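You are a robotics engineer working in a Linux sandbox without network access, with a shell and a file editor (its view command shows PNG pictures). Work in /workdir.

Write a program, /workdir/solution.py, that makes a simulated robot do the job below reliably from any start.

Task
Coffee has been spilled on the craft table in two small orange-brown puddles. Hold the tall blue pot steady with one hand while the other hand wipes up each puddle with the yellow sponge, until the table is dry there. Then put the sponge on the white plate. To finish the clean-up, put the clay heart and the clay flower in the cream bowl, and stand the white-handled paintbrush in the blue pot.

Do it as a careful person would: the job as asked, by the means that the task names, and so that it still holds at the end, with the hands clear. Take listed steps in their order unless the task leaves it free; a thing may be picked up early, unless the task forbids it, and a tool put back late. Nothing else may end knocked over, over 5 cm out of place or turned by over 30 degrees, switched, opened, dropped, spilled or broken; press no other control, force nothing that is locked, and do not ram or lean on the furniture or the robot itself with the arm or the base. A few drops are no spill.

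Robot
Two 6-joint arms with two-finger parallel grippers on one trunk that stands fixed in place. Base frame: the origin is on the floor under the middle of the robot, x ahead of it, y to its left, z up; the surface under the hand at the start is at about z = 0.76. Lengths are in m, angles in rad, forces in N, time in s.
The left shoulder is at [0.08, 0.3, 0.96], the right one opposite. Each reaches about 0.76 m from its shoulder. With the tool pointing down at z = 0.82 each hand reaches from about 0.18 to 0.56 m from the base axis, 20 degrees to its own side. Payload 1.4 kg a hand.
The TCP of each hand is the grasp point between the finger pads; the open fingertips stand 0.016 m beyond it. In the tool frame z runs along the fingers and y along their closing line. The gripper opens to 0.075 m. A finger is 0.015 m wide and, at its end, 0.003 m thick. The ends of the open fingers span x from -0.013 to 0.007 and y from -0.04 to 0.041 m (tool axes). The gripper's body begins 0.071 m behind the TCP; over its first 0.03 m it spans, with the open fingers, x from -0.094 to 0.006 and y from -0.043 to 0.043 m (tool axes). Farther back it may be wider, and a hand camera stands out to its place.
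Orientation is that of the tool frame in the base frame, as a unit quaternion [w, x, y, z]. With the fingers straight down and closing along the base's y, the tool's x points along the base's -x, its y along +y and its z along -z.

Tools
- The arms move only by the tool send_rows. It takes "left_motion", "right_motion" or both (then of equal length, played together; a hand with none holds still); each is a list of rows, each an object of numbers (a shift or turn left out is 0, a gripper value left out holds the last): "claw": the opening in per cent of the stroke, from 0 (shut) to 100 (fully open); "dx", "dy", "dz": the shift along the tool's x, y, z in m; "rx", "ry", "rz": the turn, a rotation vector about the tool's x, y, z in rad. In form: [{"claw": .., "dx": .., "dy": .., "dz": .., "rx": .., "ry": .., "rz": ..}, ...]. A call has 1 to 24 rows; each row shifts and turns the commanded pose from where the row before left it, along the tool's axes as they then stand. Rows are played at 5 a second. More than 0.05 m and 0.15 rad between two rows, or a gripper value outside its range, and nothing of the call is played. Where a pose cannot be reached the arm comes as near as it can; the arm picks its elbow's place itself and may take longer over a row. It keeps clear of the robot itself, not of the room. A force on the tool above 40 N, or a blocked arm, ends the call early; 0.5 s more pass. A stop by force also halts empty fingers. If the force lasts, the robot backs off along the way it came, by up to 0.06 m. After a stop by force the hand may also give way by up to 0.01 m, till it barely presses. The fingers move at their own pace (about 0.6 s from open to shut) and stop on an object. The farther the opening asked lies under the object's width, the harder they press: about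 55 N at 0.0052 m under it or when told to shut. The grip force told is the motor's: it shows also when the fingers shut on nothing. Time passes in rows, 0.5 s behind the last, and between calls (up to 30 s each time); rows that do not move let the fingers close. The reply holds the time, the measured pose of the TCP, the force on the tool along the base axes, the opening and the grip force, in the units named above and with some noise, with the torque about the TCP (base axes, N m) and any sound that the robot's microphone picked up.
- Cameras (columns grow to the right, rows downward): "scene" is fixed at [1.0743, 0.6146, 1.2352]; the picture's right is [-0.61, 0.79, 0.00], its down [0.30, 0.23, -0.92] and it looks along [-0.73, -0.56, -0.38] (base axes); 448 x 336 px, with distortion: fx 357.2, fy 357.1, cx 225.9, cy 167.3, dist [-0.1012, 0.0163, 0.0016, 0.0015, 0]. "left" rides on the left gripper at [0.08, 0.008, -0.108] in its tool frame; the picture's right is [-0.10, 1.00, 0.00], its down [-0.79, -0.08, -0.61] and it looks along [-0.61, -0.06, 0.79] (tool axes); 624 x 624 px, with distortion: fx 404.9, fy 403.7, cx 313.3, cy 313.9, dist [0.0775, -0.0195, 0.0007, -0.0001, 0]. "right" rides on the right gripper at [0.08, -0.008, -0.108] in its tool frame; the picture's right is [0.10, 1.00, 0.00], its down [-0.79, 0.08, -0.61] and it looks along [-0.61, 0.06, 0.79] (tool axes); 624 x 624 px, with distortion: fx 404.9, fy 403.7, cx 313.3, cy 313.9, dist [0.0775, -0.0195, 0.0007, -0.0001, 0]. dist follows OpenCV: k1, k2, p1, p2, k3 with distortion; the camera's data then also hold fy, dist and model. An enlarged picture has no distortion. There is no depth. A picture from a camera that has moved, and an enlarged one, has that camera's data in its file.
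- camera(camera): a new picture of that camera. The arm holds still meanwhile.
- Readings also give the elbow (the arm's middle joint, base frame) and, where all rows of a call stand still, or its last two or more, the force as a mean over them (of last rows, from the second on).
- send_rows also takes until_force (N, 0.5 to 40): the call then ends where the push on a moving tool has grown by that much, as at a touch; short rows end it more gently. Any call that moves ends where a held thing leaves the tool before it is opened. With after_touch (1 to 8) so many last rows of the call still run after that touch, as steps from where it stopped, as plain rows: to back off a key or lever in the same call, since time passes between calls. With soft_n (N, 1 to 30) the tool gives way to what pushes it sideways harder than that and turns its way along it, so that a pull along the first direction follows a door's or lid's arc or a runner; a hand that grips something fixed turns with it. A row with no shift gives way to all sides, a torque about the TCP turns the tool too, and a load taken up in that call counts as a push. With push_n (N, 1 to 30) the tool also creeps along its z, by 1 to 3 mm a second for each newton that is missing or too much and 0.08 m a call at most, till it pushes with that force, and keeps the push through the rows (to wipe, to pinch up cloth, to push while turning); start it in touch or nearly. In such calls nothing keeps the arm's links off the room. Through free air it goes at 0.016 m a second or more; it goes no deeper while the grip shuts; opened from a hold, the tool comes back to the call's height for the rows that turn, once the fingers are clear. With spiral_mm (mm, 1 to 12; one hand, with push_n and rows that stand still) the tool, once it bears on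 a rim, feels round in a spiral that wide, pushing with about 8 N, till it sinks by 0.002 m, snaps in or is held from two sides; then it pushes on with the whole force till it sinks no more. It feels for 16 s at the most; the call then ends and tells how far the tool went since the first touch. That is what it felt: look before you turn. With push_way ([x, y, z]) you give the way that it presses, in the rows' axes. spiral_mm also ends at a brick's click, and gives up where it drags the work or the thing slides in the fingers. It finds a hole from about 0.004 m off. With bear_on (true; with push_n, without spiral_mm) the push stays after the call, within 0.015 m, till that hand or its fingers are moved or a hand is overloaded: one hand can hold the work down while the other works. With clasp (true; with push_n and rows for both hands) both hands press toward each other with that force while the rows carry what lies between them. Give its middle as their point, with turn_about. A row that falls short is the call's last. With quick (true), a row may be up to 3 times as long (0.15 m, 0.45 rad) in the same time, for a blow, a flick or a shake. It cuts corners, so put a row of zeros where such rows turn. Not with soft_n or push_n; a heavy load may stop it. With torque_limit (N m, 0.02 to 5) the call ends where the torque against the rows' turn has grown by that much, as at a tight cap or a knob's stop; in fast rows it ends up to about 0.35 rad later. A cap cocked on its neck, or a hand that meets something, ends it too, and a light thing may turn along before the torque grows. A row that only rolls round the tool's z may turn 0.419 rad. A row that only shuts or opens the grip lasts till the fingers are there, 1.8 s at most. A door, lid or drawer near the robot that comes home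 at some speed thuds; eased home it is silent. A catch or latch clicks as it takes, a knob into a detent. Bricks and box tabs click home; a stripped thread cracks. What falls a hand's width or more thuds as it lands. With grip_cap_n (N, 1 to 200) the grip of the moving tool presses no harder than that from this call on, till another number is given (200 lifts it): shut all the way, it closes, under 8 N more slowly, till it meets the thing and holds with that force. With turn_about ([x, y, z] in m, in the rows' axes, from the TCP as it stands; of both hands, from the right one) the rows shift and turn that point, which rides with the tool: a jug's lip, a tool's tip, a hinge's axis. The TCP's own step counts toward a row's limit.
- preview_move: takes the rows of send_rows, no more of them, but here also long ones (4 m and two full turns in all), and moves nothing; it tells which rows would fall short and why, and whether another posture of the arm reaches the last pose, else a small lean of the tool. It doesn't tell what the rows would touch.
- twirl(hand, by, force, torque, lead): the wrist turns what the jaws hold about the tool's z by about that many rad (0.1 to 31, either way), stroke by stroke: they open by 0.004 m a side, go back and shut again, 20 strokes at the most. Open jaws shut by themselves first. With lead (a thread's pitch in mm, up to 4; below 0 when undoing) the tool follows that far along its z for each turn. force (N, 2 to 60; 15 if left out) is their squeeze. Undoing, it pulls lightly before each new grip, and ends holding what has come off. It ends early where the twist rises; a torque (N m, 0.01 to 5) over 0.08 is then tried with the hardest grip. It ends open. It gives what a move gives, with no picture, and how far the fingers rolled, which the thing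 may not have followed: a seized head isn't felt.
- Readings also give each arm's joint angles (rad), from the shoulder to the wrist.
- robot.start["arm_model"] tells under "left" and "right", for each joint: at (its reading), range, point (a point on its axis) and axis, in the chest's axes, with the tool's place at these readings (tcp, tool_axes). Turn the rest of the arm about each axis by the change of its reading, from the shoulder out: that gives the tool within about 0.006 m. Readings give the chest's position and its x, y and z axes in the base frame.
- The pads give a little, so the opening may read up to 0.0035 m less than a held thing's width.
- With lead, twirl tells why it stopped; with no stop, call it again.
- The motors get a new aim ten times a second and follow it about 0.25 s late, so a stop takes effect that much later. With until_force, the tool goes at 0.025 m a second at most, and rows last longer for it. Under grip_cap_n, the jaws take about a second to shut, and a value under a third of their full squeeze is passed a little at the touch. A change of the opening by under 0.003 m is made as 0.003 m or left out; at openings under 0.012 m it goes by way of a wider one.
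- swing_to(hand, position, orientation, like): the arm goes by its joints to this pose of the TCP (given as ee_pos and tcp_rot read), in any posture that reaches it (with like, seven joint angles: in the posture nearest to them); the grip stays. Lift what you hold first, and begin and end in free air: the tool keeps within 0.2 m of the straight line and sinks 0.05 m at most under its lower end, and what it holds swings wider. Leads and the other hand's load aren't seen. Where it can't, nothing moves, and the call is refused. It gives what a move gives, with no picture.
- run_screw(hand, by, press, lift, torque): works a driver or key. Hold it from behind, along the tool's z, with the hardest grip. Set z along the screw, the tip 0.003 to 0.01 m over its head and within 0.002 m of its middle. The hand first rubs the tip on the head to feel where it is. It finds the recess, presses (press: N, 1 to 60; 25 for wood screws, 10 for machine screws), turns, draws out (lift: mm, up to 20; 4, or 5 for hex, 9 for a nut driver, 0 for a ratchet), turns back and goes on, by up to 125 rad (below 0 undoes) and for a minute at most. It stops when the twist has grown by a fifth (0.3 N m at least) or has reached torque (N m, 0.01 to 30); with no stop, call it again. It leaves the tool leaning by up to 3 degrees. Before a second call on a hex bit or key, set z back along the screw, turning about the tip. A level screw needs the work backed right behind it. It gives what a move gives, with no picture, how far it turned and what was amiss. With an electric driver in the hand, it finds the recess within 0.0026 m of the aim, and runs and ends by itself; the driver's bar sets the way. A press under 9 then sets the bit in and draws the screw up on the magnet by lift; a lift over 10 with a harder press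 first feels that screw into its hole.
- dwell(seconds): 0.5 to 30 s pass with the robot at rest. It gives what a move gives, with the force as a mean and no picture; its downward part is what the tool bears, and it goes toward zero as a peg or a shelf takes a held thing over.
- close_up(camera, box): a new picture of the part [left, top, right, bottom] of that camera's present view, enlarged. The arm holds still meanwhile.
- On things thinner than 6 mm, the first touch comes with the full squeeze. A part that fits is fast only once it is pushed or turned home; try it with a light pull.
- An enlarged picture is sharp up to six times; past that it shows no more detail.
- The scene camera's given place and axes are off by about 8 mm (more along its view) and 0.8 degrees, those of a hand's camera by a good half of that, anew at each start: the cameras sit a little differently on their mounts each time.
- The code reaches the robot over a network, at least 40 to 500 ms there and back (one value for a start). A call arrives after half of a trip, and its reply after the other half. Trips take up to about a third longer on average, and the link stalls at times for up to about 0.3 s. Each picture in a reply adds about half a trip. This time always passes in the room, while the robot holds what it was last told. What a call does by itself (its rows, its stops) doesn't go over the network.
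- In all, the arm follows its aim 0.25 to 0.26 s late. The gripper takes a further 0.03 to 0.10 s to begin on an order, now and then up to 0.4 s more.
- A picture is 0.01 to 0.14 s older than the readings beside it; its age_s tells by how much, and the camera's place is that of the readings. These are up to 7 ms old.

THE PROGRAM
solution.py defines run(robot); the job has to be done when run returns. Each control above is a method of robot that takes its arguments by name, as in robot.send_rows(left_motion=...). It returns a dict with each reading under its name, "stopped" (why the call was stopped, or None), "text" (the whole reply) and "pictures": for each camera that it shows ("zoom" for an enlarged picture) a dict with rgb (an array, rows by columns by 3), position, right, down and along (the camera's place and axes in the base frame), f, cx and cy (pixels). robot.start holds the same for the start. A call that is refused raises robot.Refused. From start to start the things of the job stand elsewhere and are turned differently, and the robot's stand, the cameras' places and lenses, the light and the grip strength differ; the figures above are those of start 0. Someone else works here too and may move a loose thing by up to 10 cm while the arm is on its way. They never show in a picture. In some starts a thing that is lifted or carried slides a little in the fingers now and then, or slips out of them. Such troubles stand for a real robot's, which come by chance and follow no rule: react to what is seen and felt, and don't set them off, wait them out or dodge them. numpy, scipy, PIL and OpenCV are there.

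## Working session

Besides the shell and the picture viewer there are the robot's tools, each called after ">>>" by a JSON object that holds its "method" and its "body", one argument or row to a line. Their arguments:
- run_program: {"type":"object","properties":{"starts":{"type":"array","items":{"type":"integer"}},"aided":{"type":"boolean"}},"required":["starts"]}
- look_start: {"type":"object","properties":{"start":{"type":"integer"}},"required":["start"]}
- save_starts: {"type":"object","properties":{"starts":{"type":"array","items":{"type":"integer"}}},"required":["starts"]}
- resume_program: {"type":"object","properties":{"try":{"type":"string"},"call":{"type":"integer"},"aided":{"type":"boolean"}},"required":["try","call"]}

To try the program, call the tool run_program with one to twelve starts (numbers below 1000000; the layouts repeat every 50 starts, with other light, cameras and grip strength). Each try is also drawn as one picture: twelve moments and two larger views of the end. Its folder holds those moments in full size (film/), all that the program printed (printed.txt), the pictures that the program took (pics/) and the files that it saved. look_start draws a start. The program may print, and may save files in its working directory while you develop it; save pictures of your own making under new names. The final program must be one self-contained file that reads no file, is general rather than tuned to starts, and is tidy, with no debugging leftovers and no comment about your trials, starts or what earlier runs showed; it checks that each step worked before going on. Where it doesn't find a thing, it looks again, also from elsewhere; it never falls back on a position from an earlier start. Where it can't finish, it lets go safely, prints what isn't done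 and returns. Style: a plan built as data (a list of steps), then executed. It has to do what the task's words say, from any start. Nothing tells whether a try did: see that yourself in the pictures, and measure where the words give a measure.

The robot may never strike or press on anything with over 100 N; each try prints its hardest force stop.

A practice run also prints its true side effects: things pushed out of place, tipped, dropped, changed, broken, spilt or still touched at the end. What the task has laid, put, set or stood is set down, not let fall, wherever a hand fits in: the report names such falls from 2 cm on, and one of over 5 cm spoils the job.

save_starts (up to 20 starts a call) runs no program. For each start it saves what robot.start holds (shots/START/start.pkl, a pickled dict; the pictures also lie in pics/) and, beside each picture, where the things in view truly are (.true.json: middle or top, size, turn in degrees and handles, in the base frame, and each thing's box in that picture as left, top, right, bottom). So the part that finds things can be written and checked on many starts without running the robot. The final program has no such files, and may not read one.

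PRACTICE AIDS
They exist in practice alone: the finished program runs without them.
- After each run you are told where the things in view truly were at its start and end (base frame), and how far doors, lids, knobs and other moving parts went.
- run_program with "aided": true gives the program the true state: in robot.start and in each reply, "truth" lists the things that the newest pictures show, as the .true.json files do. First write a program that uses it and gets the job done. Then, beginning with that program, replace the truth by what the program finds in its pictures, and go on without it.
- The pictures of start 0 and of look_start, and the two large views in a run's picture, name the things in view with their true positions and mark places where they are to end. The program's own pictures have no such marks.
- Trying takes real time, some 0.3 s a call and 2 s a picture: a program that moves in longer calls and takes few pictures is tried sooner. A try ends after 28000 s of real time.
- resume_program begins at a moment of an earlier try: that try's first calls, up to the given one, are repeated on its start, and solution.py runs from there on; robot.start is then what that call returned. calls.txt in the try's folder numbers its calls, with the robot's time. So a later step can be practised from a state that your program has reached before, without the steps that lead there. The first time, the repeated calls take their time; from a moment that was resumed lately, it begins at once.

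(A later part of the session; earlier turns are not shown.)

```bash
cd /workdir && cat parts/p3_find.py parts/p4_room.py
```

```text
# -------------------------------------------------------------------------- things

def draw_outline(discs=(), polygon=None):
    """Evenly spaced points round a union of discs (x, y, r) and a polygon, all given in mm."""
    canvas = np.zeros((1000, 1000), np.uint8)
    for x, y, r in discs:
        cv2.circle(canvas, (round(500 + 4 * x), round(500 + 4 * y)), round(4 * r), 1, -1)
    if polygon:
        cv2.fillPoly(canvas, [np.round(500 + 4 * np.array(polygon)).astype(np.int32)], 1)
    contour = cv2.findContours(canvas, cv2.RETR_EXTERNAL, cv2.CHAIN_APPROX_NONE)[0][0][:, 0]
    return (contour[::max(len(contour) // 100, 6)] - 500) / 4000


@dataclass(frozen=True, eq=False)
class Shape:
    """What a thing looks like from above, and the room that it takes."""
    outline: np.ndarray     # its most telling level edge
    level: float            # height of that edge over the table
    colour: str             # colour map that is high inside the edge
    period: float           # turn after which it looks the same; 0 if it is round
    match: float            # least score of a true find
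    solids: tuple           # upright cylinders (x, y, radius, height) that cover it

    @property
    def size(self):
        return norm(self.outline).max()

    @property
    def points(self):
        return np.vstack([at_height(self.outline[::3], 0.0), at_height(self.outline[1::3], self.level)])


PETALS = ((-26.3, -10.7, 10.3), (-22.3, 17, 12.2), (3.1, 27, 12.6),
          (24.1, 1.2, 12.1), (15.6, -28.9, 9.4), (-12.8, -28.5, 11.1))
DOME = (-2, -5, 23)
BRUSH_HALF = 0.093          # the bristles are at the brush's +x end
SHAPES = {
    "pot": Shape(draw_outline([(0, 0, 34)]), 0.094, "blue", 0, 0.68, ((0, 0, 0.036, 0.095),)),
    "bowl": Shape(draw_outline([(0, 0, 74)]), 0.067, "cream", 0, 0.64, ((0, 0, 0.075, 0.068),)),
    "plate": Shape(draw_outline([(0, 0, 99.5)]), 0.019, "white", 0, 0.65, ((0, 0, 0.1, 0.02),)),
    "sponge": Shape(draw_outline(polygon=[(-44.5, -30), (44.5, -30), (44.5, 30), (-44.5, 30)]),
                    0.031, "green", np.pi, 0.62,
                    tuple((x, y, 0.018, 0.032) for x in (-0.03, 0, 0.03) for y in (-0.014, 0.014))),
    "flower": Shape(draw_outline(PETALS + (DOME,)), 0.013, "pale", 2 * np.pi, 0.55,
                    ((0, 0, 0.04, 0.014), (-0.002, -0.005, 0.022, 0.035))),
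    "heart": Shape(draw_outline([(-14.3, 11.2, 14.2), (14.3, 11.2, 14.2)],
                                [(0, -26), (24, 0.8), (0, 11), (-24, 0.8)]),
                   0.012, "pale", 2 * np.pi, 0.7, ((0, 0.003, 0.03, 0.012),)),
    "brush": Shape(draw_outline(polygon=[(-93, -2), (93, -3.5), (93, 3.5), (-93, 2)]),
                   0.004, "pale", 2 * np.pi, 0.7,
                   tuple((x, 0, 0.006, 0.007) for x in np.linspace(-0.09, 0.09, 15))),
}
STANDING_BRUSH = (0, 0, 0.068, 0.175)       # the room over the pot that it may lean into


@dataclass(eq=False)
class Thing:
    name: str
    xy: np.ndarray
    yaw: float
    base: float = 0.0       # height of its underside over the table
    score: float = 1.0
    in_view: float = 1.0    # share of it that the pictures showed
    contents: tuple = ()    # solids of what has been put in it

    @property
    def fit(self):
        """The score of the part in view, as a share of what a true find has at least."""
        return self.score / max(self.in_view, 0.15) / SHAPES[self.name].match

    def is_sure(self, least_in_view=0.7, least_fit=1.0):
        return self.in_view > least_in_view and self.fit > least_fit

    def lies_like(self, other):
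        period = SHAPES[self.name].period
        return norm(self.xy - other.xy) < 0.014 and (not period or abs(wrap(self.yaw - other.yaw, period)) < 15 * DEG)

    @property
    def rim(self):
        return apply(self.pose, at_height(SHAPES[self.name].outline[::5], SHAPES[self.name].level))

    @property
    def pose(self):
        return shift(*self.xy, TABLE + self.base) @ turn("z", self.yaw)

    @property
    def solids(self):
        solids = np.array(SHAPES[self.name].solids + self.contents, float)
        solids[:, :2] = apply(self.pose, at_height(solids[:, :2], 0.0))[:, :2]
        return solids + (0, 0, 0, self.base)

    def hull(self):
        ring = heading(np.linspace(0, 2 * np.pi, 16, endpoint=False))
        return np.vstack([at_height((x, y) + r * ring, TABLE + z)
                          for x, y, r, height in self.solids for z in (0, height)])


# ------------------------------------------------------------------ finding things

WORK_AREA = ((0.22, -0.7), (0.8, 0.68))


def ramp(value, low, high):
    return np.clip((value - low) / (high - low), 0, 1)


def colour_maps(rgb, seen):
    """How much each pixel has each colour, from 0 to 1, judged against the wood in the picture."""
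    red, green, blue = np.moveaxis(np.log(rgb + 6), -1, 0)
    warm, cool = red - green, blue - green
    wood = seen & (warm > -0.02) & (warm < 0.4) & (cool < -0.17) & (cool > -0.8) & (green > 4.6)
    plain = wood & (cool < -0.22)
    wood_warm, wood_cool = np.median([warm[plain], cool[plain]], 1) if plain.sum() > 200 else (0.2, -0.36)
    light = ramp(green, 4.2, 4.6) * ramp(warm, -0.12, -0.04)
    return {"blue": ramp(blue - red, 0.05, 0.3) * ramp(green, 5.2, 4.8),
            "green": ramp(wood_warm - warm, 0.26, 0.4) * ramp(-cool, 0.03, 0.15),
            "white": ramp(cool / wood_cool, 0.5, 0.3) * ramp(green, 4.7, 5.1),
            "pale": ramp(cool / wood_cool, 0.85, 0.55) * light,
            "cream": ramp(cool / wood_cool, 1.15, 0.85) * light,
            "red": ramp(warm - wood_warm, 0.1, 0.3),
            "wood": wood * ramp(cool / wood_cool, 0.45, 0.65)}


def edge_field(rgb):
    """Strength and direction of edges as complex numbers, with the angle doubled."""
    light = np.log(rgb + 20)
    slope = cv2.Sobel(light, -1, 0, 1, scale=1 / 8) + 1j * cv2.Sobel(light, -1, 1, 0, scale=1 / 8)
    tensor = (slope**2).mean(-1)
    return tensor / (abs(tensor) + 0.025**2)


def top_views(views, grid, z, hiders=()):
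    """For each view: the plane z from above, where it is seen, and how much the view counts there."""
    points = at_height(grid.xy, z)
    for view in views:
        open_to_view = np.ones_like(view.free)
        for thing in hiders:
            pixels = np.clip(view.project(thing.hull()), -5000, 5000).astype(np.int32)
            cv2.fillConvexPoly(open_to_view, cv2.convexHull(pixels), 0)
        footprint = view.footprint(points)
        smooth = blur(view.rgb, np.clip(0.4 * grid.step / footprint.min(), 0.5, 4))
        flat, seen = view.from_above(np.dstack([smooth, open_to_view]), grid, z)
        seen = grow(seen & (flat[..., 3] > 0.5), -1)
        if seen.any():
            yield np.ascontiguousarray(flat[..., :3]), seen, seen / (footprint**2 + 0.0007**2)


def evidence(name, views, grid, others, base):
    """Layers over the grid, averaged over the views: two of edges, the thing's colour, red, and 'seen'."""
    shape = SHAPES[name]
    hiders = [thing for thing in others if SHAPES[thing.name].level > shape.level + 0.015]
    total = np.zeros(grid.shape + (5,), np.float32)
    for flat, seen, weight in top_views(views, grid, TABLE + base + shape.level, hiders):
        colours, edges = colour_maps(flat, seen), edge_field(blur(flat, 0.0007 / grid.step))
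        colour = colours[shape.colour].astype(np.float32)
        if name == "brush":                     # keep only what is thin
            disc = cv2.getStructuringElement(cv2.MORPH_ELLIPSE, (round(0.018 / grid.step) | 1,) * 2)
            colour = cv2.morphologyEx(colour, cv2.MORPH_TOPHAT, disc)
        total += np.dstack([edges.real, edges.imag, colour, colours["red"], seen]) * weight[..., None]
    return total / np.maximum(total[..., 4:], 1e-6)


def probes(name, yaw):
    """Points about a thing's middle, and the weight of each evidence layer at each of them."""
    def group(points, *weights):
        return points, np.stack(np.broadcast_arrays(*weights, points[:, 0])[:-1], -1) / len(points)

    def stretch(start, end, y=0.0):
        return np.linspace((start, y), (end, y), round((end - start) / 0.002))

    if name == "brush":
        groups = [group(stretch(-0.092, 0.05), 0, 0, 0.65, 0), group(stretch(0.079, 0.091), 0, 0, -0.1, 0.4),
                  group(stretch(-0.108, -0.095), 0, 0, -0.1, -0.1), group(stretch(0.06, 0.073), 0, 0, 0, -0.2),
                  *(group(stretch(-0.09, 0.09, y), 0, 0, -0.2, 0) for y in (-0.007, 0.007))]
    else:
        outline = SHAPES[name].outline
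        along = np.roll(outline, -1, 0) - np.roll(outline, 1, 0)
        across = 2 * (np.arctan2(along[:, 1], along[:, 0]) + yaw) + np.pi
        groups = [group(outline, 0.7 * np.cos(across), 0.7 * np.sin(across), 0, 0),
                  group(np.vstack([outline[::2] * k for k in (0.3, 0.6, 0.85)]), 0, 0, 0.45, 0),
                  group(outline[::2] * (1 + 0.016 / norm(outline[::2]))[:, None], 0, 0, -0.25, 0)]
    points, weights = (np.vstack(part) for part in zip(*groups))
    return points @ turn("z", yaw)[:2, :2].T, weights


def search(name, views, grid, others, base):
    """The best place and turn for a thing on a coarse grid, off the other things."""
    layers = evidence(name, views, grid, others, base)
    reach = norm(probes(name, 0.0)[0]).max()
    half = int(reach / grid.step) + 2
    vacant = np.ones(grid.shape, bool)
    for x, y, radius, _ in (solid for thing in others for solid in thing.solids):
        vacant &= norm(grid.xy - (x, y)) > radius + 0.004
    best = Thing(name, grid.low, 0.0, base, -1.0)
    for yaw in np.arange(0, SHAPES[name].period or 1e-3, 2.5 * grid.step / reach):
        points, weights = probes(name, yaw)
        kernel = np.zeros((2 * half + 1, 2 * half + 1, 4), np.float32)
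        np.add.at(kernel, tuple(np.round(points / grid.step + half).astype(int).T), weights)
        score = vacant * sum(cv2.filter2D(layers[..., k], -1, kernel[..., k], borderType=cv2.BORDER_CONSTANT)
                             for k in np.flatnonzero(weights.any(0)))
        cell = np.unravel_index(score.argmax(), score.shape)
        if score[cell] > best.score:
            best = Thing(name, grid.xy[cell], yaw, base, score[cell])
    return best


def refine(thing, views, others):
    """The thing fitted finely, within some millimetres of where it was found."""
    shape, size = SHAPES[thing.name], SHAPES[thing.name].size
    grid = Grid(thing.xy - size - 0.04, thing.xy + size + 0.04, 0.001)
    layers = blur(evidence(thing.name, views, grid, others, thing.base), 0.8)
    moves = np.array(list(product(range(-3, 4), repeat=2)))
    for step in (0.0022, 0.001, 0.0004):
        options = []
        for yaw in thing.yaw + np.arange(-3, 4) * step / size if shape.period else [0.0]:
            points, weights = probes(thing.name, yaw)
            cells = ((thing.xy + step * moves[:, None] + points - grid.low) / grid.step).astype(np.float32)
            values = cv2.remap(layers, cells[..., 1], cells[..., 0], cv2.INTER_LINEAR)
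            score = (values[..., :4] * weights).sum((1, 2))
            k = score.argmax()
            options.append(replace(thing, xy=thing.xy + step * moves[k], yaw=yaw, score=score[k],
                                   in_view=values[k, :, 4].mean()))
        thing = max(options, key=lambda option: option.score)
    return thing


def find(name, views, others, area=WORK_AREA, base=0.0):
    return refine(search(name, views, Grid(*area, 0.002), others, base), views, others)


def brush_scores(view, poses):
    """How well a view shows the brush at each of these poses in space: a light shaft with a red tip."""
    red, green, blue = np.moveaxis(np.log(blur(view.rgb, 0.8) + 6), -1, 0)
    layers = np.dstack([green + blue, red - green, view.free])

    def ridge(layer, start, end):
        axis = apply(poses, np.linspace((start, 0, 0.004), (end, 0, 0.004), 3 + round((end - start) / 0.005)))
        aside = np.cross(poses[:, None, :3, 0], axis - view.pose[:3, 3])
        aside *= 0.007 / norm(aside)[..., None]
        left, middle, right = (cv2.remap(layers, view.project(axis + k * aside).astype(np.float32), None,
                                         cv2.INTER_LINEAR) for k in (-1, 0, 1))
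        return (ramp((middle - np.maximum(left, right))[..., layer], 0.03, 0.35) * (middle[..., 2] > 0.99)).mean(1)

    return (0.6 * ridge(0, -0.09, 0.05) + 0.4 * ridge(1, 0.079, 0.09)
            - 0.15 * ridge(1, 0.064, 0.073) - 0.15 * ridge(1, 0.096, 0.105))


def coffee_map(views, grid, things):
    """Where the table looks like coffee, where like wood, and where it is seen at all."""
    total = np.zeros(grid.shape + (3,), np.float32)
    for flat, seen, weight in top_views(views, grid, TABLE, things):
        colours = colour_maps(flat, seen)
        total += np.dstack([colours["red"], colours["wood"], seen]) * weight[..., None]
    return np.moveaxis(total / np.maximum(total[..., 2:], 1e-6) > 0.6, -1, 0)


def find_bare_table(views, things):
    """The x of the table's front edge, and of the mat that covers its far side."""
    grid = Grid((0.22, -0.3), (0.85, 0.3), 0.002)
    _, wood, seen = coffee_map(views, grid, things)
    bare = np.flatnonzero(wood.sum(1) > 0.4 * seen.sum(1))
    run = max(np.split(bare, 1 + np.flatnonzero(np.diff(bare) > 3)), key=len)
    return grid.xy[run[[0, -1]], 0, 0] if len(run) > 100 else None


def find_puddles(views, things, bare):
    """The points of each coffee-coloured patch that has bare wood round it, largest first."""
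    grid = Grid((bare[0] + 0.012, WORK_AREA[0][1]), (bare[1], WORK_AREA[1][1]), 0.002)
    coffee, wood, seen = coffee_map(views, grid, things)
    count, labels = cv2.connectedComponents(grow(grow(coffee, -2), 2).astype(np.uint8))
    puddles = []
    for patch in (labels == k for k in range(1, count)):
        round_it = grow(patch, 7) & ~grow(patch, 2) & seen
        if 0.0005 < patch.sum() * grid.step**2 < 0.012 and wood[round_it].sum() > 0.72 * round_it.sum():
            puddles.append(grid.xy[patch | grow(patch, 5) & ~seen])
    return sorted(puddles, key=len, reverse=True)


def stain_map(view, grid, things, dry):
    """How much warmer in colour each cell is than the dry wood beside it, and where that is seen."""
    for flat, seen, _ in top_views([view], grid, TABLE, things):
        warm = np.log((flat[..., 0] + 6) / (flat[..., 1] + 6))
        wood = dry & (colour_maps(flat, seen)["wood"] > 0.5)
        if wood.sum() > 300:
            return (warm - np.percentile(warm[wood], 90)) * seen, seen
    return np.zeros(grid.shape), np.zeros(grid.shape, bool)


# ----------------------------------------------------------------------- clearance
# The robot and what it holds are balls (x, y, z, radius); things are upright cylinders.

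FULL_OPENING = 0.075
FINGER_SLICES = ((0.0143, -0.008, 0.0034), (0.005, -0.015, 0.005), (-0.005, -0.024, 0.007),
                 (-0.017, -0.035, 0.011), (-0.03, -0.05, 0.016), (-0.044, -0.072, 0.022),
                 (-0.058, -0.094, 0.025))                        # z, far edge in x, thickness
HOLLOWS = {"pot": ((0, 0.004), (0.029, 0.004), (0.031, 0.095)),    # inner walls as (radius, height)
           "bowl": ((0, 0.008), (0.034, 0.008), (0.053, 0.022), (0.065, 0.043), (0.071, 0.068)),
           "plate": ((0, 0.009), (0.06, 0.009), (0.1, 0.02))}


def hand_balls(hand, opening):
    """The hand in the tool frame: fingers, slide, motors, and the camera on its stalk."""
    balls = [(x, side * (opening + thick) / 2, z, thick / 2)
             for side in (-1, 1) for z, edge, thick in FINGER_SLICES
             for x in np.linspace(edge + thick / 2, 0.0065 - thick / 2, 2 + int(-edge / 0.02))]
    balls += [(x, y, -0.08, 0.014) for x in np.linspace(-0.082, -0.006, 4) for y in (-0.032, 0, 0.032)]
    balls += [(-0.044, 0, z, 0.032) for z in (-0.11, -0.145, -0.18)]
    balls += [(x, 0.005 * SIDE[hand], -0.12, 0.008) for x in (0, 0.02, 0.04, 0.06)]
    return np.array(balls + [(0.086, 0.008 * SIDE[hand], -0.116, 0.019)])


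def place_balls(pose, balls):
    centres = apply(pose, balls[:, :3])
    return at_height(centres, balls[:, 3])


def arm_balls(hand, pose, balls):
    """The given balls of the tool frame, with those of wrist and forearm, in the base frame."""
    elbow, pitch, wrist, _ = link_frames(hand, inverse(hand, pose))
    return np.concatenate([place_balls(pose, balls),
                           place_balls(wrist, np.array([[0, 0, 0.06, 0.044]])),
                           place_balls(pitch, np.array([[0, 0, 0, 0.048]])),
                           place_balls(elbow, np.array([[x, 0, 0.06, 0.04] for x in (0.06, 0.12, 0.18)]))], -2)


def gap_to_things(balls, things):
    """Least distance from the balls to the things; leading axes of balls are kept."""
    gap = np.full(balls.shape[:-2], 1.0)
    up = balls[..., 2] - TABLE
    for thing in things:
        for k, (x, y, radius, height) in enumerate(thing.solids):
            out = np.hypot(balls[..., 0] - x, balls[..., 1] - y)
            beside, above = out - radius, up - height
            away = np.where((beside > 0) & (above > 0), np.hypot(beside, above), np.maximum(beside, above))
            if k == 0 and thing.name in HOLLOWS:
                wall = np.array(HOLLOWS[thing.name])
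                runs = np.diff(wall, axis=0) / norm(np.diff(wall, axis=0))[:, None]
                within = [(up - z) * dr - (out - r) * dz for (r, z), (dr, dz) in zip(wall, runs)]
                away = np.maximum(away, np.min(within, 0))
            gap = np.minimum(gap, (away - balls[..., 3]).min(-1))
    return gap


def gap_to_table(balls):
    return (balls[..., 2] - balls[..., 3]).min(-1) - TABLE


def gap_to_balls(balls, others):
    """Least distance from the balls to other balls, up to 0.06 m."""
    flat = balls.reshape(-1, 4)
    gap = np.full(len(flat), 0.06)
    near = np.flatnonzero(np.isfinite(cKDTree(others[:, :3]).query(flat[:, :3], distance_upper_bound=0.15)[0]))
    for part in np.array_split(near, 1 + len(near) // 2000):
        gap[part] = (cdist(flat[part, :3], others[:, :3]) - others[:, 3]).min(1) - flat[part, 3]
    return gap.reshape(balls.shape[:-1]).min(-1)


def line(start, end, step=0.015):
    """Poses from just after start to end, on a straight line and turning evenly."""
    twist = twist_between(start, end)
    count = max(1, int(np.ceil(max(norm(twist[:3]), 0.15 * norm(twist[3:])) / step)))
    return np.array([start @ twist_pose(twist * k / count) for k in range(1, count + 1)])


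def joint_distance(change):
    return norm(change * (2, 2, 1.5, 1, 1, 1))


def joint_line(start, end, step):
    count = max(1, int(np.ceil(joint_distance(end - start) / step)))
    return np.linspace(start, end, count + 1)[1:]
```

```bash
cd /workdir && cat parts/p5_arm.py parts/p6_plan.py
```

```text
# ---------------------------------------------------------------------------- arms

class Trouble(Exception):
    """A step did not go as planned, and may be tried again."""


class Stuck(Exception):
    """A step cannot be done."""


class Arm:
    """One arm, moved and read in the corrected base frame."""
    LAG = np.array([0.015, 0.03, 0.03, 0.03, 0.02, 0.02])      # most that free joints trail their aim

    def __init__(self, robot, hand):
        self.robot, self.hand, self.model = robot, hand, ArmModel(hand)
        self.read(robot.start)
        self.aim = self.joints
        self.grasp = None
        self.way_out = []           # poses that lead back from a thing into free air

    def read(self, reply):
        w, x, y, z = reply[f"{self.hand}_tcp_rot"]
        self.joints = inverse(self.hand, make_pose(reply[f"{self.hand}_ee_pos"], Rotation.from_quat([x, y, z, w])))
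        self.opening = reply[f"{self.hand}_grip_width"]
        self.squeeze = reply[f"{self.hand}_finger_force"]

    @property
    def pose(self):
        return self.model.pose(self.joints)

    @property
    def balls(self):
        balls = hand_balls(self.hand, self.opening)
        return np.vstack([balls, at_height(self.grasp.load, 0.0)]) if self.grasp else balls

    @property
    def held(self):
        """The held thing, as it would lie on the table under the hand."""
        pose = self.pose @ np.linalg.inv(self.grasp.hold)
        return Thing(self.grasp.name, pose[:2, 3], np.arctan2(pose[1, 0], pose[0, 0]))

    def send(self, rows, **options):
        reply = self.robot.send_rows(**{f"{self.hand}_motion": rows}, **options)
        self.read(reply)
        hitch = reply["stopped"] or "out of reach" in reply["text"] and f"the {self.hand} hand fell short"
        if hitch:
            self.aim = self.joints
        return hitch

    def drive(self, path):
        """Play a path of joint readings."""
        while len(path):
            part, path = path[:24], path[24:]
            poses = forward(self.hand, np.array([self.aim, *part]))
            self.aim = part[-1]
            hitch = self.send([dict(zip(("dx", "dy", "dz", "rx", "ry", "rz"), twist_between(a, b).tolist()))
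                               for a, b in zip(poses, poses[1:])])
            if hitch:
                raise Trouble(hitch)

    def follow(self, *poses, step=0.012):
        """Lead the aim through the poses on straight lines."""
        corners = [self.model.pose(self.aim), *poses]
        self.drive(self.model.joints(np.vstack([line(a, b, step) for a, b in zip(corners, corners[1:])])))

    def slide(self, pose, step=0.008):
        """Go straight to the pose, keeping the lead that the aim now has over the soft joints."""
        lead = np.clip(self.aim - self.joints, -self.LAG, self.LAG)
        self.drive(self.model.joints(line(self.pose, pose, step)) + lead)

    def settle(self, pose, tolerance=0.0015):
        for _ in range(3):
            if norm(twist_between(self.pose, pose)[:3]) > tolerance:
                self.slide(pose)

    def grip(self, opening, force=200):
        self.send([{"claw": float(np.clip(100 * opening / FULL_OPENING, 0, 100))}, {"dx": 0}], grip_cap_n=force)

    def open_to(self, opening):
        if abs(self.opening - opening) > 0.002:
            self.grip(opening)

    def withdraw(self):
        way, self.way_out = self.way_out, []
        if way:
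            self.follow(*way, step=0.01)

    def locate(self, view):
        """Give a view its true pose, and mask what the hand and its load hide in it."""
        tool = self.model.pose(view.joints)
        view.pose = tool @ self.model.mount()
        parts = [np.array(list(product((-0.094, 0.008), (-0.075, 0.075), (-0.056, -0.09))))]
        parts += [np.array([(x, side * y, z) for z, edge, thick in FINGER_SLICES + ((0.016, -0.008, 0.003),)
                            for x in (edge, 0.0065) for y in (self.opening / 2, self.opening / 2 + thick)])
                  for side in (-1, 1)]
        if self.grasp:
            parts.append(1.15 * self.grasp.load)
        hidden = np.zeros_like(view.free)
        for part in parts:
            pixels = np.clip(view.project(apply(tool, part)), -9000, 9000).astype(np.int32)
            cv2.fillConvexPoly(hidden, cv2.convexHull(pixels), 1)
        view.free = (~grow(hidden, round(0.008 * view.focal[0]))).astype(np.uint8)
        return view

    def picture(self):
        return View(self.robot.camera(camera=self.hand)["pictures"][self.hand], self.hand)


# -------------------------------------------------------------------------- grasps

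PAD = np.array([(x, 0, 0.016 - up) for up in np.arange(0, 0.04, 0.001)
                for x in np.arange(0.0065, -0.008 - 0.8 * up, -0.001)])


@dataclass(frozen=True)
class Handling:
    """How a thing is taken between the fingers."""
    tips: float         # height of the fingertips over the table
    top: float          # height up to which the pads touch it
    force: float
    most_lean: float    # of the fingers' broad side towards the table
    give: float = 0.0   # how much narrower it may get in the grip


HANDLING = {"pot": Handling(0.072, 0.095, 20, 10 * DEG),
            "bowl": Handling(0.052, 0.068, 20, 10 * DEG),
            "sponge": Handling(0.011, 0.032, 8.5, 20 * DEG, 0.035),
            "heart": Handling(0.0035, 0.012, 30, 25 * DEG),
            "flower": Handling(0.002, 0.013, 45, 15 * DEG),
            "brush": Handling(0.002, 0.009, 45, 30 * DEG)}


@dataclass(eq=False)
class Grasp:
    name: str
    hold: np.ndarray    # the tool's pose in the thing's frame
    width: float
    cost: float

    @property
    def opening(self):
        return min(self.width + 0.026, FULL_OPENING)

    @property
    def release(self):
        return min(self.width + 0.01 + HANDLING[self.name].give, FULL_OPENING)

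    @property
    def load(self):
        """Points of the held thing in the tool frame."""
        return apply(np.linalg.inv(self.hold), SHAPES[self.name].points)


def rim_pinches(outline):
    """Pinches of a flat thing's rim that still hold when they are aimed some millimetres off."""
    rim = np.vstack([outline + (np.roll(outline, 1, 0) - outline) * k / 8 for k in range(8)])
    offsets = np.arange(-0.04, 0.04, 0.001)
    for angle in np.arange(0, np.pi, 5 * DEG):
        axes = turn("z", angle)[:2, :2]
        along, across = (rim @ axes).T
        touched = abs(across - offsets[:, None]) < 0.006
        high, low = np.where(touched, along, -1).argmax(1), np.where(touched, along, 1).argmin(1)
        width = along[high] - along[low]
        chord = np.arctan2(across[high] - across[low], width)
        slant = np.max([abs(chord + np.arctan(np.gradient(along[end], offsets))) for end in (high, low)], 0)
        fails = (slant > 25 * DEG) | (width > 0.066) | (width < 0.04)
        leeway = abs(offsets[:, None] - offsets[fails]).min(1)
        k = leeway.argmax()
        if leeway[k] > 0.0045:
            middle = axes @ (along[low[k]] + width[k] / 2, offsets[k])
            yield *middle, angle, width[k], 0.008 / leeway[k] + slant[k] + 0.005 / (FULL_OPENING - width[k])


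def pinches(name):
    """Where a thing can be pinched, in its own frame: x, y, closing direction, width and cost."""
    if name in HOLLOWS:
        radius = HOLLOWS[name][-1][0] + 0.002
        return [(*radius * heading(angle), angle, 0.005, 0) for angle in np.arange(0, 2 * np.pi, 15 * DEG)]
    if name == "sponge":
        return [(x, 0, np.pi / 2, 0.06, 25 * abs(x)) for x in (-0.012, 0, 0.012)]
    if name == "brush":
        return [(x, 0, np.pi / 2, 0.007, 10 * abs(x - 0.03)) for x in (-0.02, 0, 0.02, 0.035, 0.05)]
    return list(rim_pinches(SHAPES[name].outline))


@lru_cache
def grasps(name):
    handling, found = HANDLING[name], []
    places, flare = pinches(name), np.eye(4)
    if name in HOLLOWS:
        slope = np.arctan2(*np.diff(HOLLOWS[name], axis=0)[-1])
        flare = shift(z=handling.top) @ turn("y", slope) @ shift(z=-handling.top)
    for tilt in np.arange(-handling.most_lean, 46 * DEG, 5 * DEG):
        pad = apply(tool_pose((0, 0, 0), 0, tilt), PAD)
        rise = handling.tips - pad[:, 2].min()
        touching = pad[pad[:, 2] + rise < handling.top, 0]
        back = touching.min() + np.ptp(touching) / 2 if name in HOLLOWS else touching.mean()
        found += [Grasp(name, shift(x, y) @ turn("z", angle) @ flare @ turn("z", side)
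                        @ tool_pose((-back, 0, rise), 0, tilt), width, cost + 0.5 * tilt**2)
                  for x, y, angle, width, cost in places for side in (-np.pi / 2, np.pi / 2)]
    return found


# ------------------------------------------------------------------------- targets

SQUEEZED_SPONGE = (0.033, 0.02)     # half length and half width of what it surely touches


@dataclass
class Target:
    """Ways to bring a held thing somewhere: for each, the thing's poses in order, and a cost."""
    ways: np.ndarray
    costs: np.ndarray


def tightness(gap):
    """The cost of passing something this closely."""
    return np.where(gap > 0.003, 0.008 / np.clip(gap, 0.003, 0.04) - 0.2, np.inf)


def lowered(poses, height):
    """Ways that come straight down on each of the poses from this height."""
    return shift(z=np.linspace(height, 0, 4)) @ poses[:, None]


def lying_in(name, dish, layer):
    """The thing laid in the middle of a dish, on a layer of what lies there already."""
    yaw, tip_x, tip_y = every(np.arange(0, 360, 15) * DEG, (-0.15, 0, 0.15), (-0.15, 0, 0.15))
    poses = turn("x", tip_x) @ turn("y", tip_y) @ turn("z", yaw)
    points, wall = apply(poses, SHAPES[name].points), np.array(HOLLOWS[dish.name])
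    floor = np.maximum(np.interp(norm(points[..., :2]), *wall.T), wall[0, 1] + layer)
    rest = shift(*dish.xy, TABLE + (floor - points[..., 2]).max(1)) @ poses
    return Target(lowered(rest, wall[-1, 1] + 0.015 - layer), 4 * np.hypot(tip_x, tip_y))


def standing_in(pot):
    """The brush stood on its handle's end on the pot's floor, leaning a little."""
    toward, lean, spin = every(np.arange(0, 360, 45), (8, 16), np.arange(0, 360, 15)) * DEG
    foot = shift(*pot.xy, TABLE + HOLLOWS["pot"][0][1]) @ turn("z", toward) @ shift(-0.045 * np.tan(lean))
    rest = foot @ turn("y", lean - np.pi / 2) @ turn("x", spin) @ shift(BRUSH_HALF, 0, -SHAPES["brush"].level)
    return Target(lowered(rest, 0.115), 1.5 * lean)


def leaning_in(pot):
    """The poses in which the brush may come to rest against the pot's rim."""
    toward, lean, aside = every(np.arange(0, 360, 3) * DEG, np.arange(6, 36, 1.5) * DEG, (-0.004, 0, 0.004))
    rim = shift(*pot.xy, TABLE + SHAPES["pot"].level) @ turn("z", toward) @ shift(0.028, aside)
    return rim @ turn("y", lean - np.pi / 2) @ shift(BRUSH_HALF - 0.09 / np.cos(lean), 0, -SHAPES["brush"].level)


def gap_of_thing(name, poses, things):
    return gap_to_things(at_height(apply(poses, SHAPES[name].points), 0.0), things)


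def wiping(puddle, things):
    """The sponge set down at one corner of a puddle and led round it, over all of its edge."""
    ways, costs = [], []
    for yaw, (margin, cost) in product(np.arange(0, 360, 10) * DEG, ((0.012, 0), (0.004, 0.6), (-0.004, 1.5))):
        local = puddle @ turn("z", yaw)[:2, :2]
        spare = SQUEEZED_SPONGE - np.ptp(local, axis=0) / 2
        half = np.maximum(-spare, 0.008) + margin
        for ahead in {0.0, max(spare[0] - 0.005, 0.0)}:     # a small stain may also go under one end
            middle = (local.min(0) + local.max(0)) / 2 - (ahead, 0)
            corners = middle + half * [(-1, -1), (-1, -1), (-1, 1), (1, 1), (1, -1)]
            ways.append(turn("z", yaw) @ shift(*corners.T, TABLE + np.r_[0.03, np.zeros(4)]))
            costs.append(cost + 10 * ahead)
    ways = np.array(ways)
    return Target(ways, costs + tightness(gap_of_thing("sponge", ways, things).min(1) + 0.004))


# ------------------------------------------------------------------------ planning

SAFE_HEIGHT = 0.105     # over the table, clear of anything that may stand on it


class Job:
    """The arms, what is known about the table, and how to get about on it."""

    def __init__(self, robot):
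        self.robot = robot
        self.arms = {hand: Arm(robot, hand) for hand in SIDE}
        self.views = []             # of the table as it was at first
        self.things = {}            # what stands on the table itself
        self.lost = set()           # things whose place is only a guess
        self.doubts = Counter()     # how often a close view has not shown a thing
        self.homes = {}             # where the things stood at first
        self.put_away = []
        self.puddles = []           # the points of each puddle that is still wet
        self.reserved = np.zeros((0, 4))
        self.bare = (0.2, 0.9)      # x from the table's front edge to the mat

    def other(self, arm):
        return next(other for other in self.arms.values() if other is not arm)

    def holder(self, name):
        return next((arm for arm in self.arms.values() if arm.grasp and arm.grasp.name == name), None)

    def free_arms(self):
        return [arm for arm in self.arms.values() if arm is not self.holder("pot")]

    def lose(self, thing):
        self.things[thing.name] = thing
        self.lost.add(thing.name)

    def distrust(self, name):
        """Something is amiss at this thing: it and its neighbours are to be looked at again."""
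        self.lost |= {thing.name for thing in self.besides() if not self.holder(thing.name)
                      and norm(thing.xy - self.things[name].xy) < SHAPES[thing.name].size + 0.18}

    @contextmanager
    def reserving(self, arm, poses):
        """Keep the other arm out of the room that this one needs at these poses."""
        self.reserved = arm_balls(arm.hand, np.array(poses), arm.balls).reshape(-1, 4)
        try:
            yield
        finally:
            self.reserved = self.reserved[:0]

    def besides(self, *names):
        return [thing for thing in self.things.values() if thing.name not in names]

    def gap(self, arm, poses, balls, ignore=None):
        """How far the arm stays from everything at these tool poses; fingertips may touch the table."""
        placed, other = arm_balls(arm.hand, poses, balls), self.other(arm)
        taken = np.vstack([arm_balls(other.hand, other.pose, other.balls), self.reserved])
        x, _, z, radius = np.moveaxis(placed, -1, 0)
        over_table = np.where(radius > 0.004, z - TABLE, 1)
        over_mat = np.maximum(self.bare[1] + 0.005 - x, z - TABLE - 0.005)
        return np.min([(np.minimum(over_table, over_mat) - radius).min(-1),
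                       gap_to_things(placed, self.besides(ignore)),
                       gap_to_balls(placed, taken) - 0.015], 0)

    def way_costs(self, arm, ways, balls, limits, ignore=None):
        """The cost of each way of tool poses; infinite if it is blocked or costs more than its limit."""
        room = joint_room(arm.model.joints(ways)).min(1)
        costs = np.where(room > 0.05, 0.06 / np.clip(room, 0.05, 0.6) - 0.1, np.inf)
        open_ways = costs < limits
        if open_ways.any():
            costs[open_ways] += tightness(self.gap(arm, ways[open_ways], balls, ignore).min(1))
        return np.where(costs < limits, costs, np.inf)

    def best_way(self, arm, grasp, target, limit=np.inf):
        """The cost and the tool poses of the best way to a target with this grasp."""
        ways = target.ways @ grasp.hold
        costs = target.costs + self.way_costs(arm, ways, hand_balls(arm.hand, grasp.release),
                                              min(limit, 99) - target.costs, grasp.name)
        return costs.min(), ways[costs.argmin()]

    def best_grasp(self, thing, arms, targets):
        """The cost, arm and grasp with which a thing is best taken and brought to all the targets."""
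        options = []
        for arm in arms:
            ways = approach(thing.pose @ np.array([grasp.hold for grasp in grasps(thing.name)]))
            balls = hand_balls(arm.hand, max(grasp.opening for grasp in grasps(thing.name)))
            costs = self.way_costs(arm, ways, balls, np.inf, thing.name)
            options += [(cost + grasp.cost, arm, grasp) for cost, grasp in zip(costs, grasps(thing.name))]
        best = (np.inf, None, None)
        for cost, arm, grasp in sorted(options, key=lambda option: option[0]):
            for k, target in enumerate(targets):
                least = sum(later.costs.min() for later in targets[k:])
                if cost + least + 0.1 >= best[0]:
                    break
                cost += self.best_way(arm, grasp, target, best[0] - cost)[0]
            else:
                best = min(best, (cost, arm, grasp), key=lambda option: option[0])
        return best

    def room_for(self, name, poses):
        """How much bare, dry table a thing has round it at each of these poses."""
        points = apply(poses, SHAPES[name].points)
        room = [gap_of_thing(name, poses, self.besides(name)),
                points[..., 0].min(-1) - self.bare[0] - 0.01, self.bare[1] + 0.02 - points[..., 0].max(-1)]
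        return np.min(room + [cKDTree(wet).query(points[..., :2])[0].min(-1) for wet in self.puddles], 0)

    def lying_costs(self, name, poses, arms, targets):
        """For each pose in which a thing might be left on the table: the cost of going on from there."""
        room = self.room_for(name, poses)
        free, costs = room > 0.01, np.full(len(poses), np.inf)
        for arm, grasp in product(arms, grasps(name)[::3] if free.any() else []):
            first = self.way_costs(arm, approach(poses[free] @ grasp.hold), hand_balls(arm.hand, grasp.opening),
                                   costs[free] - grasp.cost, name)
            if np.isfinite(first).any():
                onward = sum(self.best_way(arm, grasp, target)[0] for target in targets)
                costs[free] = np.minimum(costs[free], grasp.cost + 2 * first + onward)
        return costs + tightness(room - 0.007)

    def parking(self, name, arms, targets):
        """The thing laid on bare table, where it can be taken anew and brought to the targets."""
        x, y, yaw = every(np.linspace(*self.bare, 7)[1:-1], np.arange(-0.42, 0.43, 0.06), np.arange(0, 360, 30) * DEG)
        poses = shift(x, y, TABLE) @ turn("z", yaw)
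        return Target(lowered(poses, 0.05), self.lying_costs(name, poses, arms, targets))

    def best_push(self, thing, arms, targets):
        """The cost, arm and tool poses for sliding a thing with shut fingers to where it can be grasped."""
        toward, length = every(np.arange(0, 360, 20) * DEG, (0.03, 0.05, 0.075, 0.1, 0.13))
        slides = shift(*(np.linspace(0, length, 5).T * heading(toward).T[..., None]))
        costs = 10 * length + self.lying_costs(thing.name, slides[:, -1] @ thing.pose, arms, targets)
        costs += tightness(gap_of_thing(thing.name, slides[:, 1:] @ thing.pose, self.besides(thing.name)).min(1))
        yaw, tilt, roll, slack = every(np.arange(-90, 91, 15) * DEG, np.arange(0, 61, 7.5) * DEG,
                                       np.arange(-90, 91, 45) * DEG, (0.014, 0.022, 0.032))
        best = (np.inf, None, None)
        for arm, k in product(self.free_arms(), np.flatnonzero(np.isfinite(costs))):
            along, across = ((thing.rim[:, :2] - thing.xy) @ turn("z", toward[k])[:2, :2]).T
            behind = thing.xy + (along[abs(across) < 0.015].min() - slack)[:, None] * heading(toward[k])
            start = tool_pose(at_height(behind, 0.0), azimuth(arm.hand, thing.xy) + yaw, tilt, roll=roll)
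            start[:, 2, 3] = TABLE + 0.004 - apply(start, PAD)[..., 2].min(1)
            touch = shift(*(slack - 0.004) * heading(toward[k])[:, None]) @ start
            ways = np.concatenate([approach(start), slides[k, 1:] @ touch[:, None]], 1)
            balls = hand_balls(arm.hand, 0.0)
            total = costs[k] + 40 * slack + tightness(gap_to_things(place_balls(start, balls), [thing]))
            total += self.way_costs(arm, ways, balls, min(best[0], 99) - total, thing.name)
            best = min(best, (total.min(), arm, ways[total.argmin()]), key=lambda option: option[0])
        return best

    def aside(self, dish, thing, arms, targets):
        """A dish slid to about where it stood at first, so that it is out of a thing's way."""
        toward, length = every(np.arange(0, 360, 30) * DEG, (0.018, 0.034))
        places = self.homes[dish.name] + length[:, None] * heading(toward)
        ways = shift(*np.linspace((0, 0), places - dish.xy, 4).T) @ dish.pose
        gaps = gap_of_thing(dish.name, ways, self.besides(dish.name))
        costs = (np.where(norm(places - dish.xy) > 0.013, 25 * length, np.inf)
                 + tightness(self.room_for(dish.name, ways[:, -1]))
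                 + tightness(gaps[:, 1:].min(1) - np.minimum(gaps[:, 0], 0)))
        for k in np.flatnonzero(np.isfinite(costs)):
            self.things[dish.name] = replace(dish, xy=places[k])
            costs[k] += self.best_grasp(thing, arms, targets())[0]
        self.things[dish.name] = dish
        return Target(ways, costs)

    def route(self, arm, goal, height):
        """Joint readings to pass on the shortest clear way to a tool pose, at this height if possible."""
        balls, ends = arm.balls, np.array([arm.aim, arm.model.joints(goal)])

        def room_at(joints):
            poses = arm.model.pose(joints)
            return poses[:, :3, 3], self.gap(arm, poses, balls), gap_to_table(place_balls(poses, balls))

        def detours(pose):
            up, back, tilt = every((0.035, 0.07, 0.11, 0.16), (0, 0.03, 0.08), (0, 0.35))
            frame = shift(*pose[:3, 3]) @ turn("z", azimuth(arm.hand, pose[:3, 3]))
            joints = arm.model.joints(frame @ shift(-back, 0, up) @ turn("y", -tilt) @ np.linalg.inv(frame) @ pose)
            return list(joints[joint_room(joints) > 0.03])

        @lru_cache(None)
        def leg(a, b):
            """The least gap and height between two nodes; near the ends, less is asked for."""
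            places, gaps, heights = room_at(joint_line(nodes[a], nodes[b], 0.05))
            away = places[:, None] - end_places
            tight = gaps < (end_gaps - 0.002 + 0.15 * norm(away)).min(1)
            low = heights < (end_heights - 0.004 + 0.7 * norm(away[..., :2])).min(1)
            return gaps[tight].min(initial=1), heights[low].min(initial=1)

        end_places, end_gaps, end_heights = room_at(ends)
        outward = [ends[0], *detours(arm.model.pose(ends[0])), arm.model.joints(rest_pose(arm.hand))]
        nodes = outward + detours(goal) + [ends[1]]
        routes = [(0, a, b, len(nodes) - 1) for a in range(len(outward)) for b in range(len(outward), len(nodes))]
        routes.sort(key=lambda route: joint_distance(np.diff([nodes[k] for k in route], axis=0)).sum())
        for needed, route in product(((0.028, height), (0.015, height), (0.015, 0.02), (0.006, 0.01)), routes):
            if all(np.greater(leg(a, b), needed).all() for a, b in (route[:2], route[2:], route[1:3])):
                return [nodes[k] for k in sorted(set(route))]
        raise Trouble(f"the {arm.hand} arm has no clear way")

    def move(self, arm, goal):
        corners = self.route(arm, goal, 0.03 if arm is self.holder("sponge") else SAFE_HEIGHT)
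        step = 0.08 if arm.grasp else 0.12
        arm.drive(np.vstack([[*joint_line(a, b, step), b] for a, b in zip(corners, corners[1:])]))


def rest_pose(hand):
    return tool_pose((0.3, 0.36 * SIDE[hand], 0.98), 0.25 * SIDE[hand], 5 * DEG)


def approach(poses):
    """Ways down to each grasping pose, from where the hand's camera sees what lies under the fingers."""
    slant = np.maximum(-poses[..., 2, 0], 0)
    hover = shift(z=0.065 + 0.05 * slant) @ poses @ shift(0.012 + 0.04 * slant, 0, -0.012)
    return np.stack([hover, shift(z=0.025) @ poses, poses], -3)
```

```bash
cd /workdir && cat parts/p7_look.py parts/p9_run.py
```

```text
# ------------------------------------------------------------------------- looking

SURVEY = ((0.34, 0.26, 1.02, 0, 3), (0.46, 0.36, 1.0, -75, 20), (0.44, 0.17, 1.0, -40, 18),
          (0.53, 0.24, 0.95, 0, 25), (0.46, 0.2, 1.0, 85, 20), (0.38, 0.4, 0.98, 20, 5))   # x, y, z, roll, tilt


def survey_poses(hand, aside=0.0):
    for x, y, z, roll, tilt in SURVEY:
        position = (x, (y + aside) * SIDE[hand], z)
        yield tool_pose(position, azimuth(hand, position), tilt * DEG, roll=-roll * DEG * SIDE[hand])


def calibrate(job):
    """Picture the table from many poses of both hands and fit the arms to it; returns the views."""
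    views, tips = [], {}
    for aside in (0.0, 0.05, -0.03):
        for arm in job.arms.values():
            groups = {FULL_OPENING: [], 0.0: []}
            if job.robot.start[f"{arm.hand}_grip_width"] > FULL_OPENING - 0.001:
                groups[FULL_OPENING].append(View(job.robot.start["pictures"][arm.hand], arm.hand))
            for k, pose in enumerate(survey_poses(arm.hand, aside)):
                opening = FULL_OPENING if k in (0, len(SURVEY) - 1) else 0.0
                job.move(arm, pose)
                arm.open_to(opening)
                groups[opening].append(arm.picture())
            for opening, group in groups.items():
                mask = gripper_mask(group)
                for view in group:
                    view.free = (~grow(mask, 6)).astype(np.uint8)
                    view.free[len(mask) * 5 // 6:] = 0
                views += group
                if opening:
                    rays = fingertip_rays(group[0], mask)
                    miss = meet_level(ArmModel(arm.hand).mount(), rays, OPEN_TIPS[:, 2]) - OPEN_TIPS[:, :2]
                    if abs(miss).max() < 0.035 and norm(miss[0] - miss[1]) < 0.025:
                        tips[arm.hand] = rays
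        matches = match_views(views)
        if matches and len({*matches[0], *matches[1]}) >= 2 * len(SURVEY):
            models, miss = fit_arms(views, matches, tips)
            if miss < 0.003:
                for hand, model in models.items():
                    job.arms[hand].model = model
                for view in views:
                    view.pose = models[view.hand].pose(view.joints) @ models[view.hand].mount()
                return views
    raise Trouble("the pictures of the table do not agree with each other")


def vantages(job, arm, points, ignore):
    """Tool poses from which the hand's camera sees the points: for each, its cost, the arm and the pose."""
    middle, other = points.mean(0), job.other(arm)
    yaw, tilt, roll, distance, aside = every((-0.5, 0, 0.5), (0, 0.25, 0.5, 0.75, 1), (-1.5, -0.75, 0, 0.75, 1.5),
                                             (0.22, 0.28, 0.35, 0.45), (-0.5, 0, 0.5) if arm.grasp else (0,))
    poses = (tool_pose(middle, azimuth(arm.hand, middle) + yaw, tilt, roll=roll)
             @ shift(distance * (0.3 - 0.2 * abs(aside)) - 0.08, distance * aside, 0.108 - distance))
    joints = arm.model.joints(poses)
    travel = joint_distance(joints - arm.aim)
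    usable = ((joint_room(joints) > 0.06) & (travel > 0.3) & (job.gap(arm, poses, arm.balls) > 0.03)
              & (gap_to_table(place_balls(poses, arm.balls)) > SAFE_HEIGHT))
    if not usable.any():
        return []
    poses, travel = poses[usable], travel[usable]
    view = arm.locate(View(job.robot.start["pictures"][arm.hand], arm.hand))
    pixels = view.project(apply(arm.model.pose(view.joints) @ np.linalg.inv(poses), points))
    seen = cv2.remap(view.free, pixels.astype(np.float32), None, cv2.INTER_NEAREST) > 0
    cameras = (poses @ arm.model.mount())[:, :3, 3]
    rays = at_height(points[:, None] + (cameras[:, None] - points)[:, :, None] * np.linspace([0.08], [0.7], 12), 0.0)
    seen &= gap_to_things(rays, job.besides(ignore)) > 0
    seen &= gap_to_balls(rays, arm_balls(other.hand, other.pose, other.balls)) > 0.008
    offset = cameras - middle
    costs = 8 * (1 - seen.mean(1)) + (norm(offset[:, :2]) / offset[:, 2])**2 + 3 * norm(offset) + 0.25 * travel
    return [(cost, arm, pose) for cost, pose in zip(costs, poses)]


def look(job, arm):
    """A view by one hand's camera, without what the other arm hides in it."""
    view, other = arm.locate(arm.picture()), job.other(arm)
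    for *centre, radius in arm_balls(other.hand, other.pose, other.balls):
        depth = (centre - view.pose[:3, 3]) @ view.pose[:3, 2]
        if depth > 0.05:
            pixel = view.project(np.array(centre)).astype(int).tolist()
            cv2.circle(view.free, pixel, round(view.focal[0] * (radius + 0.008) / depth), 0, -1)
    return view


def look_at(job, points, arms, ignore=None):
    """A view of the points by the best placed of these arms, from a pose other than its present one."""
    options = [option for arm in arms for option in vantages(job, arm, points, ignore)]
    if not options:
        raise Trouble("no hand can get a view")
    _, arm, pose = min(options, key=lambda option: option[0])
    job.move(arm, pose)
    return look(job, arm)


def ring(xy, radius, z):
    return at_height(xy + radius * heading(np.linspace(0, 2 * np.pi, 16, endpoint=False)), z)


def disc(xy, radius, z):
    return np.vstack([ring(xy, radius, z), ring(xy, radius / 2, z)[::2]])


def seek(job, guess):
    """Look for a thing where it may be, then round about, then all over the table."""
    name, shape = guess.name, SHAPES[guess.name]
    under = [thing for thing in job.besides() if (name, thing.name) == ("sponge", "plate")]
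    others = [thing for thing in job.besides(*job.lost) if thing not in under]
    across = sorted(np.arange(-0.5, 0.55, 0.2), key=lambda y: abs(y - guess.xy[1]))
    for place in [guess.xy, guess.xy, *ring(guess.xy, 0.1, 0)[::4, :2], *((np.mean(job.bare), y) for y in across)]:
        place = np.clip(place, *WORK_AREA)
        for _ in range(2):
            view = look_at(job, disc(place, shape.size + 0.025, TABLE + shape.level), job.free_arms(), name)
            thing = find(name, [view], others, (place - 0.24, place + 0.24))
            if thing.is_sure(0.97 if name == "brush" else 0.75) or thing.is_sure(0.6, 0.8) and thing.lies_like(guess):
                base = HOLLOWS["plate"][0][1] if gap_of_thing(name, thing.pose, under) < -0.015 else 0.0
                return replace(thing, base=base, contents=guess.contents)
            if not thing.is_sure(0.5, 0.8):
                break
            place = thing.xy            # a likely but unsure find gets a look of its own
    return None


def locate_all(job):
    """Find all lost things again; what is nowhere to be seen is forgotten."""
    for name in (name for name in SHAPES if name in job.lost):
        job.things[name] = seek(job, job.things[name])
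        job.lost.remove(name)
        if not job.things[name]:
            del job.things[name]


def locate(job, name):
    locate_all(job)
    if name not in job.things:
        raise Stuck(f"the {name} is nowhere to be seen")
    return job.things[name]


def confirm(job, name, view):
    """Check that a thing is still where it was, and take its exact place if the view shows enough of it."""
    known, others, reach = job.things[name], job.besides(name), SHAPES[name].size + 0.1
    here = refine(known, [view], others)
    best = find(name, [view], others, (known.xy - reach, known.xy + reach), known.base)
    leniency = 0.1 * min(job.doubts[name], 2)
    elsewhere = best.is_sure(0.45, max(1, here.fit + 0.12 + leniency)) and norm(best.xy - here.xy) > 0.006
    if elsewhere or here.in_view > 0.15 and here.fit < 0.56 - leniency:
        job.doubts[name] += 1
        if elsewhere:
            job.lose(best)
        else:
            job.distrust(name)
        raise Trouble(f"the {name} is not seen where it was")
    if here.is_sure(0.6, 0.75):
        job.things[name] = here
    return job.things[name]


def wet_points(job, puddle, faintest):
    """The points in and round a puddle that still look stained, or that could not be seen."""
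    grid = Grid(puddle.min(0) - 0.06, puddle.max(0) + 0.06, 0.001)
    away = cKDTree(puddle).query(grid.xy)[0]
    unseen, stained = away < 0.003, np.zeros(grid.shape, bool)
    for _ in range(4):
        wanted = grid.xy[grow(unseen, 8)]
        view = look_at(job, at_height(wanted[::1 + len(wanted) // 40], TABLE), job.free_arms())
        stain, seen = stain_map(view, grid, job.besides(), away > 0.008)
        stained |= grow(stain > faintest, -2) & (away < 0.015)
        unseen &= ~seen
        if not unseen.any():
            break
    return grid.xy[stained | unseen]


# ---------------------------------------------------------------------------- plan

@dataclass(frozen=True)
class Step:
    text: str
    action: callable
    arguments: tuple = ()
    needs: str = "look over the table"      # the step without which it is left out
    tries: int = 8


PLAN = [
    Step("look over the table", survey, needs="", tries=3),
    Step("find the puddles", seek_puddles, tries=3),
    Step("take the sponge", take_sponge, needs="find the puddles"),
    Step("hold the pot steady", hold_pot, needs="take the sponge"),
    Step("wipe the puddles dry", wipe_puddles, needs="hold the pot steady"),
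    Step("let go of the pot", release_pot),
    Step("put the sponge on the plate", put_away, ("sponge",)),
    Step("put the clay heart in the bowl", put_away, ("heart",)),
    Step("put the clay flower in the bowl", put_away, ("flower",)),
    Step("stand the paintbrush in the pot", put_away, ("brush",)),
    Step("take the hands clear", clear_hands, needs=""),
]
AFTER_FAILURE = Step("put down what is held", let_go)


def carry_out(job, step):
    for _ in range(step.tries):
        try:
            recover(job)
            step.action(job, *step.arguments)
            return True
        except (Trouble, Stuck, job.robot.Refused) as trouble:
            print(f"{step.text}: {trouble}")
            if isinstance(trouble, Stuck):
                break
    return False


def run(robot):
    job, undone = Job(robot), []
    for step in PLAN:
        if step.needs in undone or not carry_out(job, step):
            undone.append(step.text)
            carry_out(job, AFTER_FAILURE)
    print("Not done: " + "; ".join(undone) if undone else "All done.")
```

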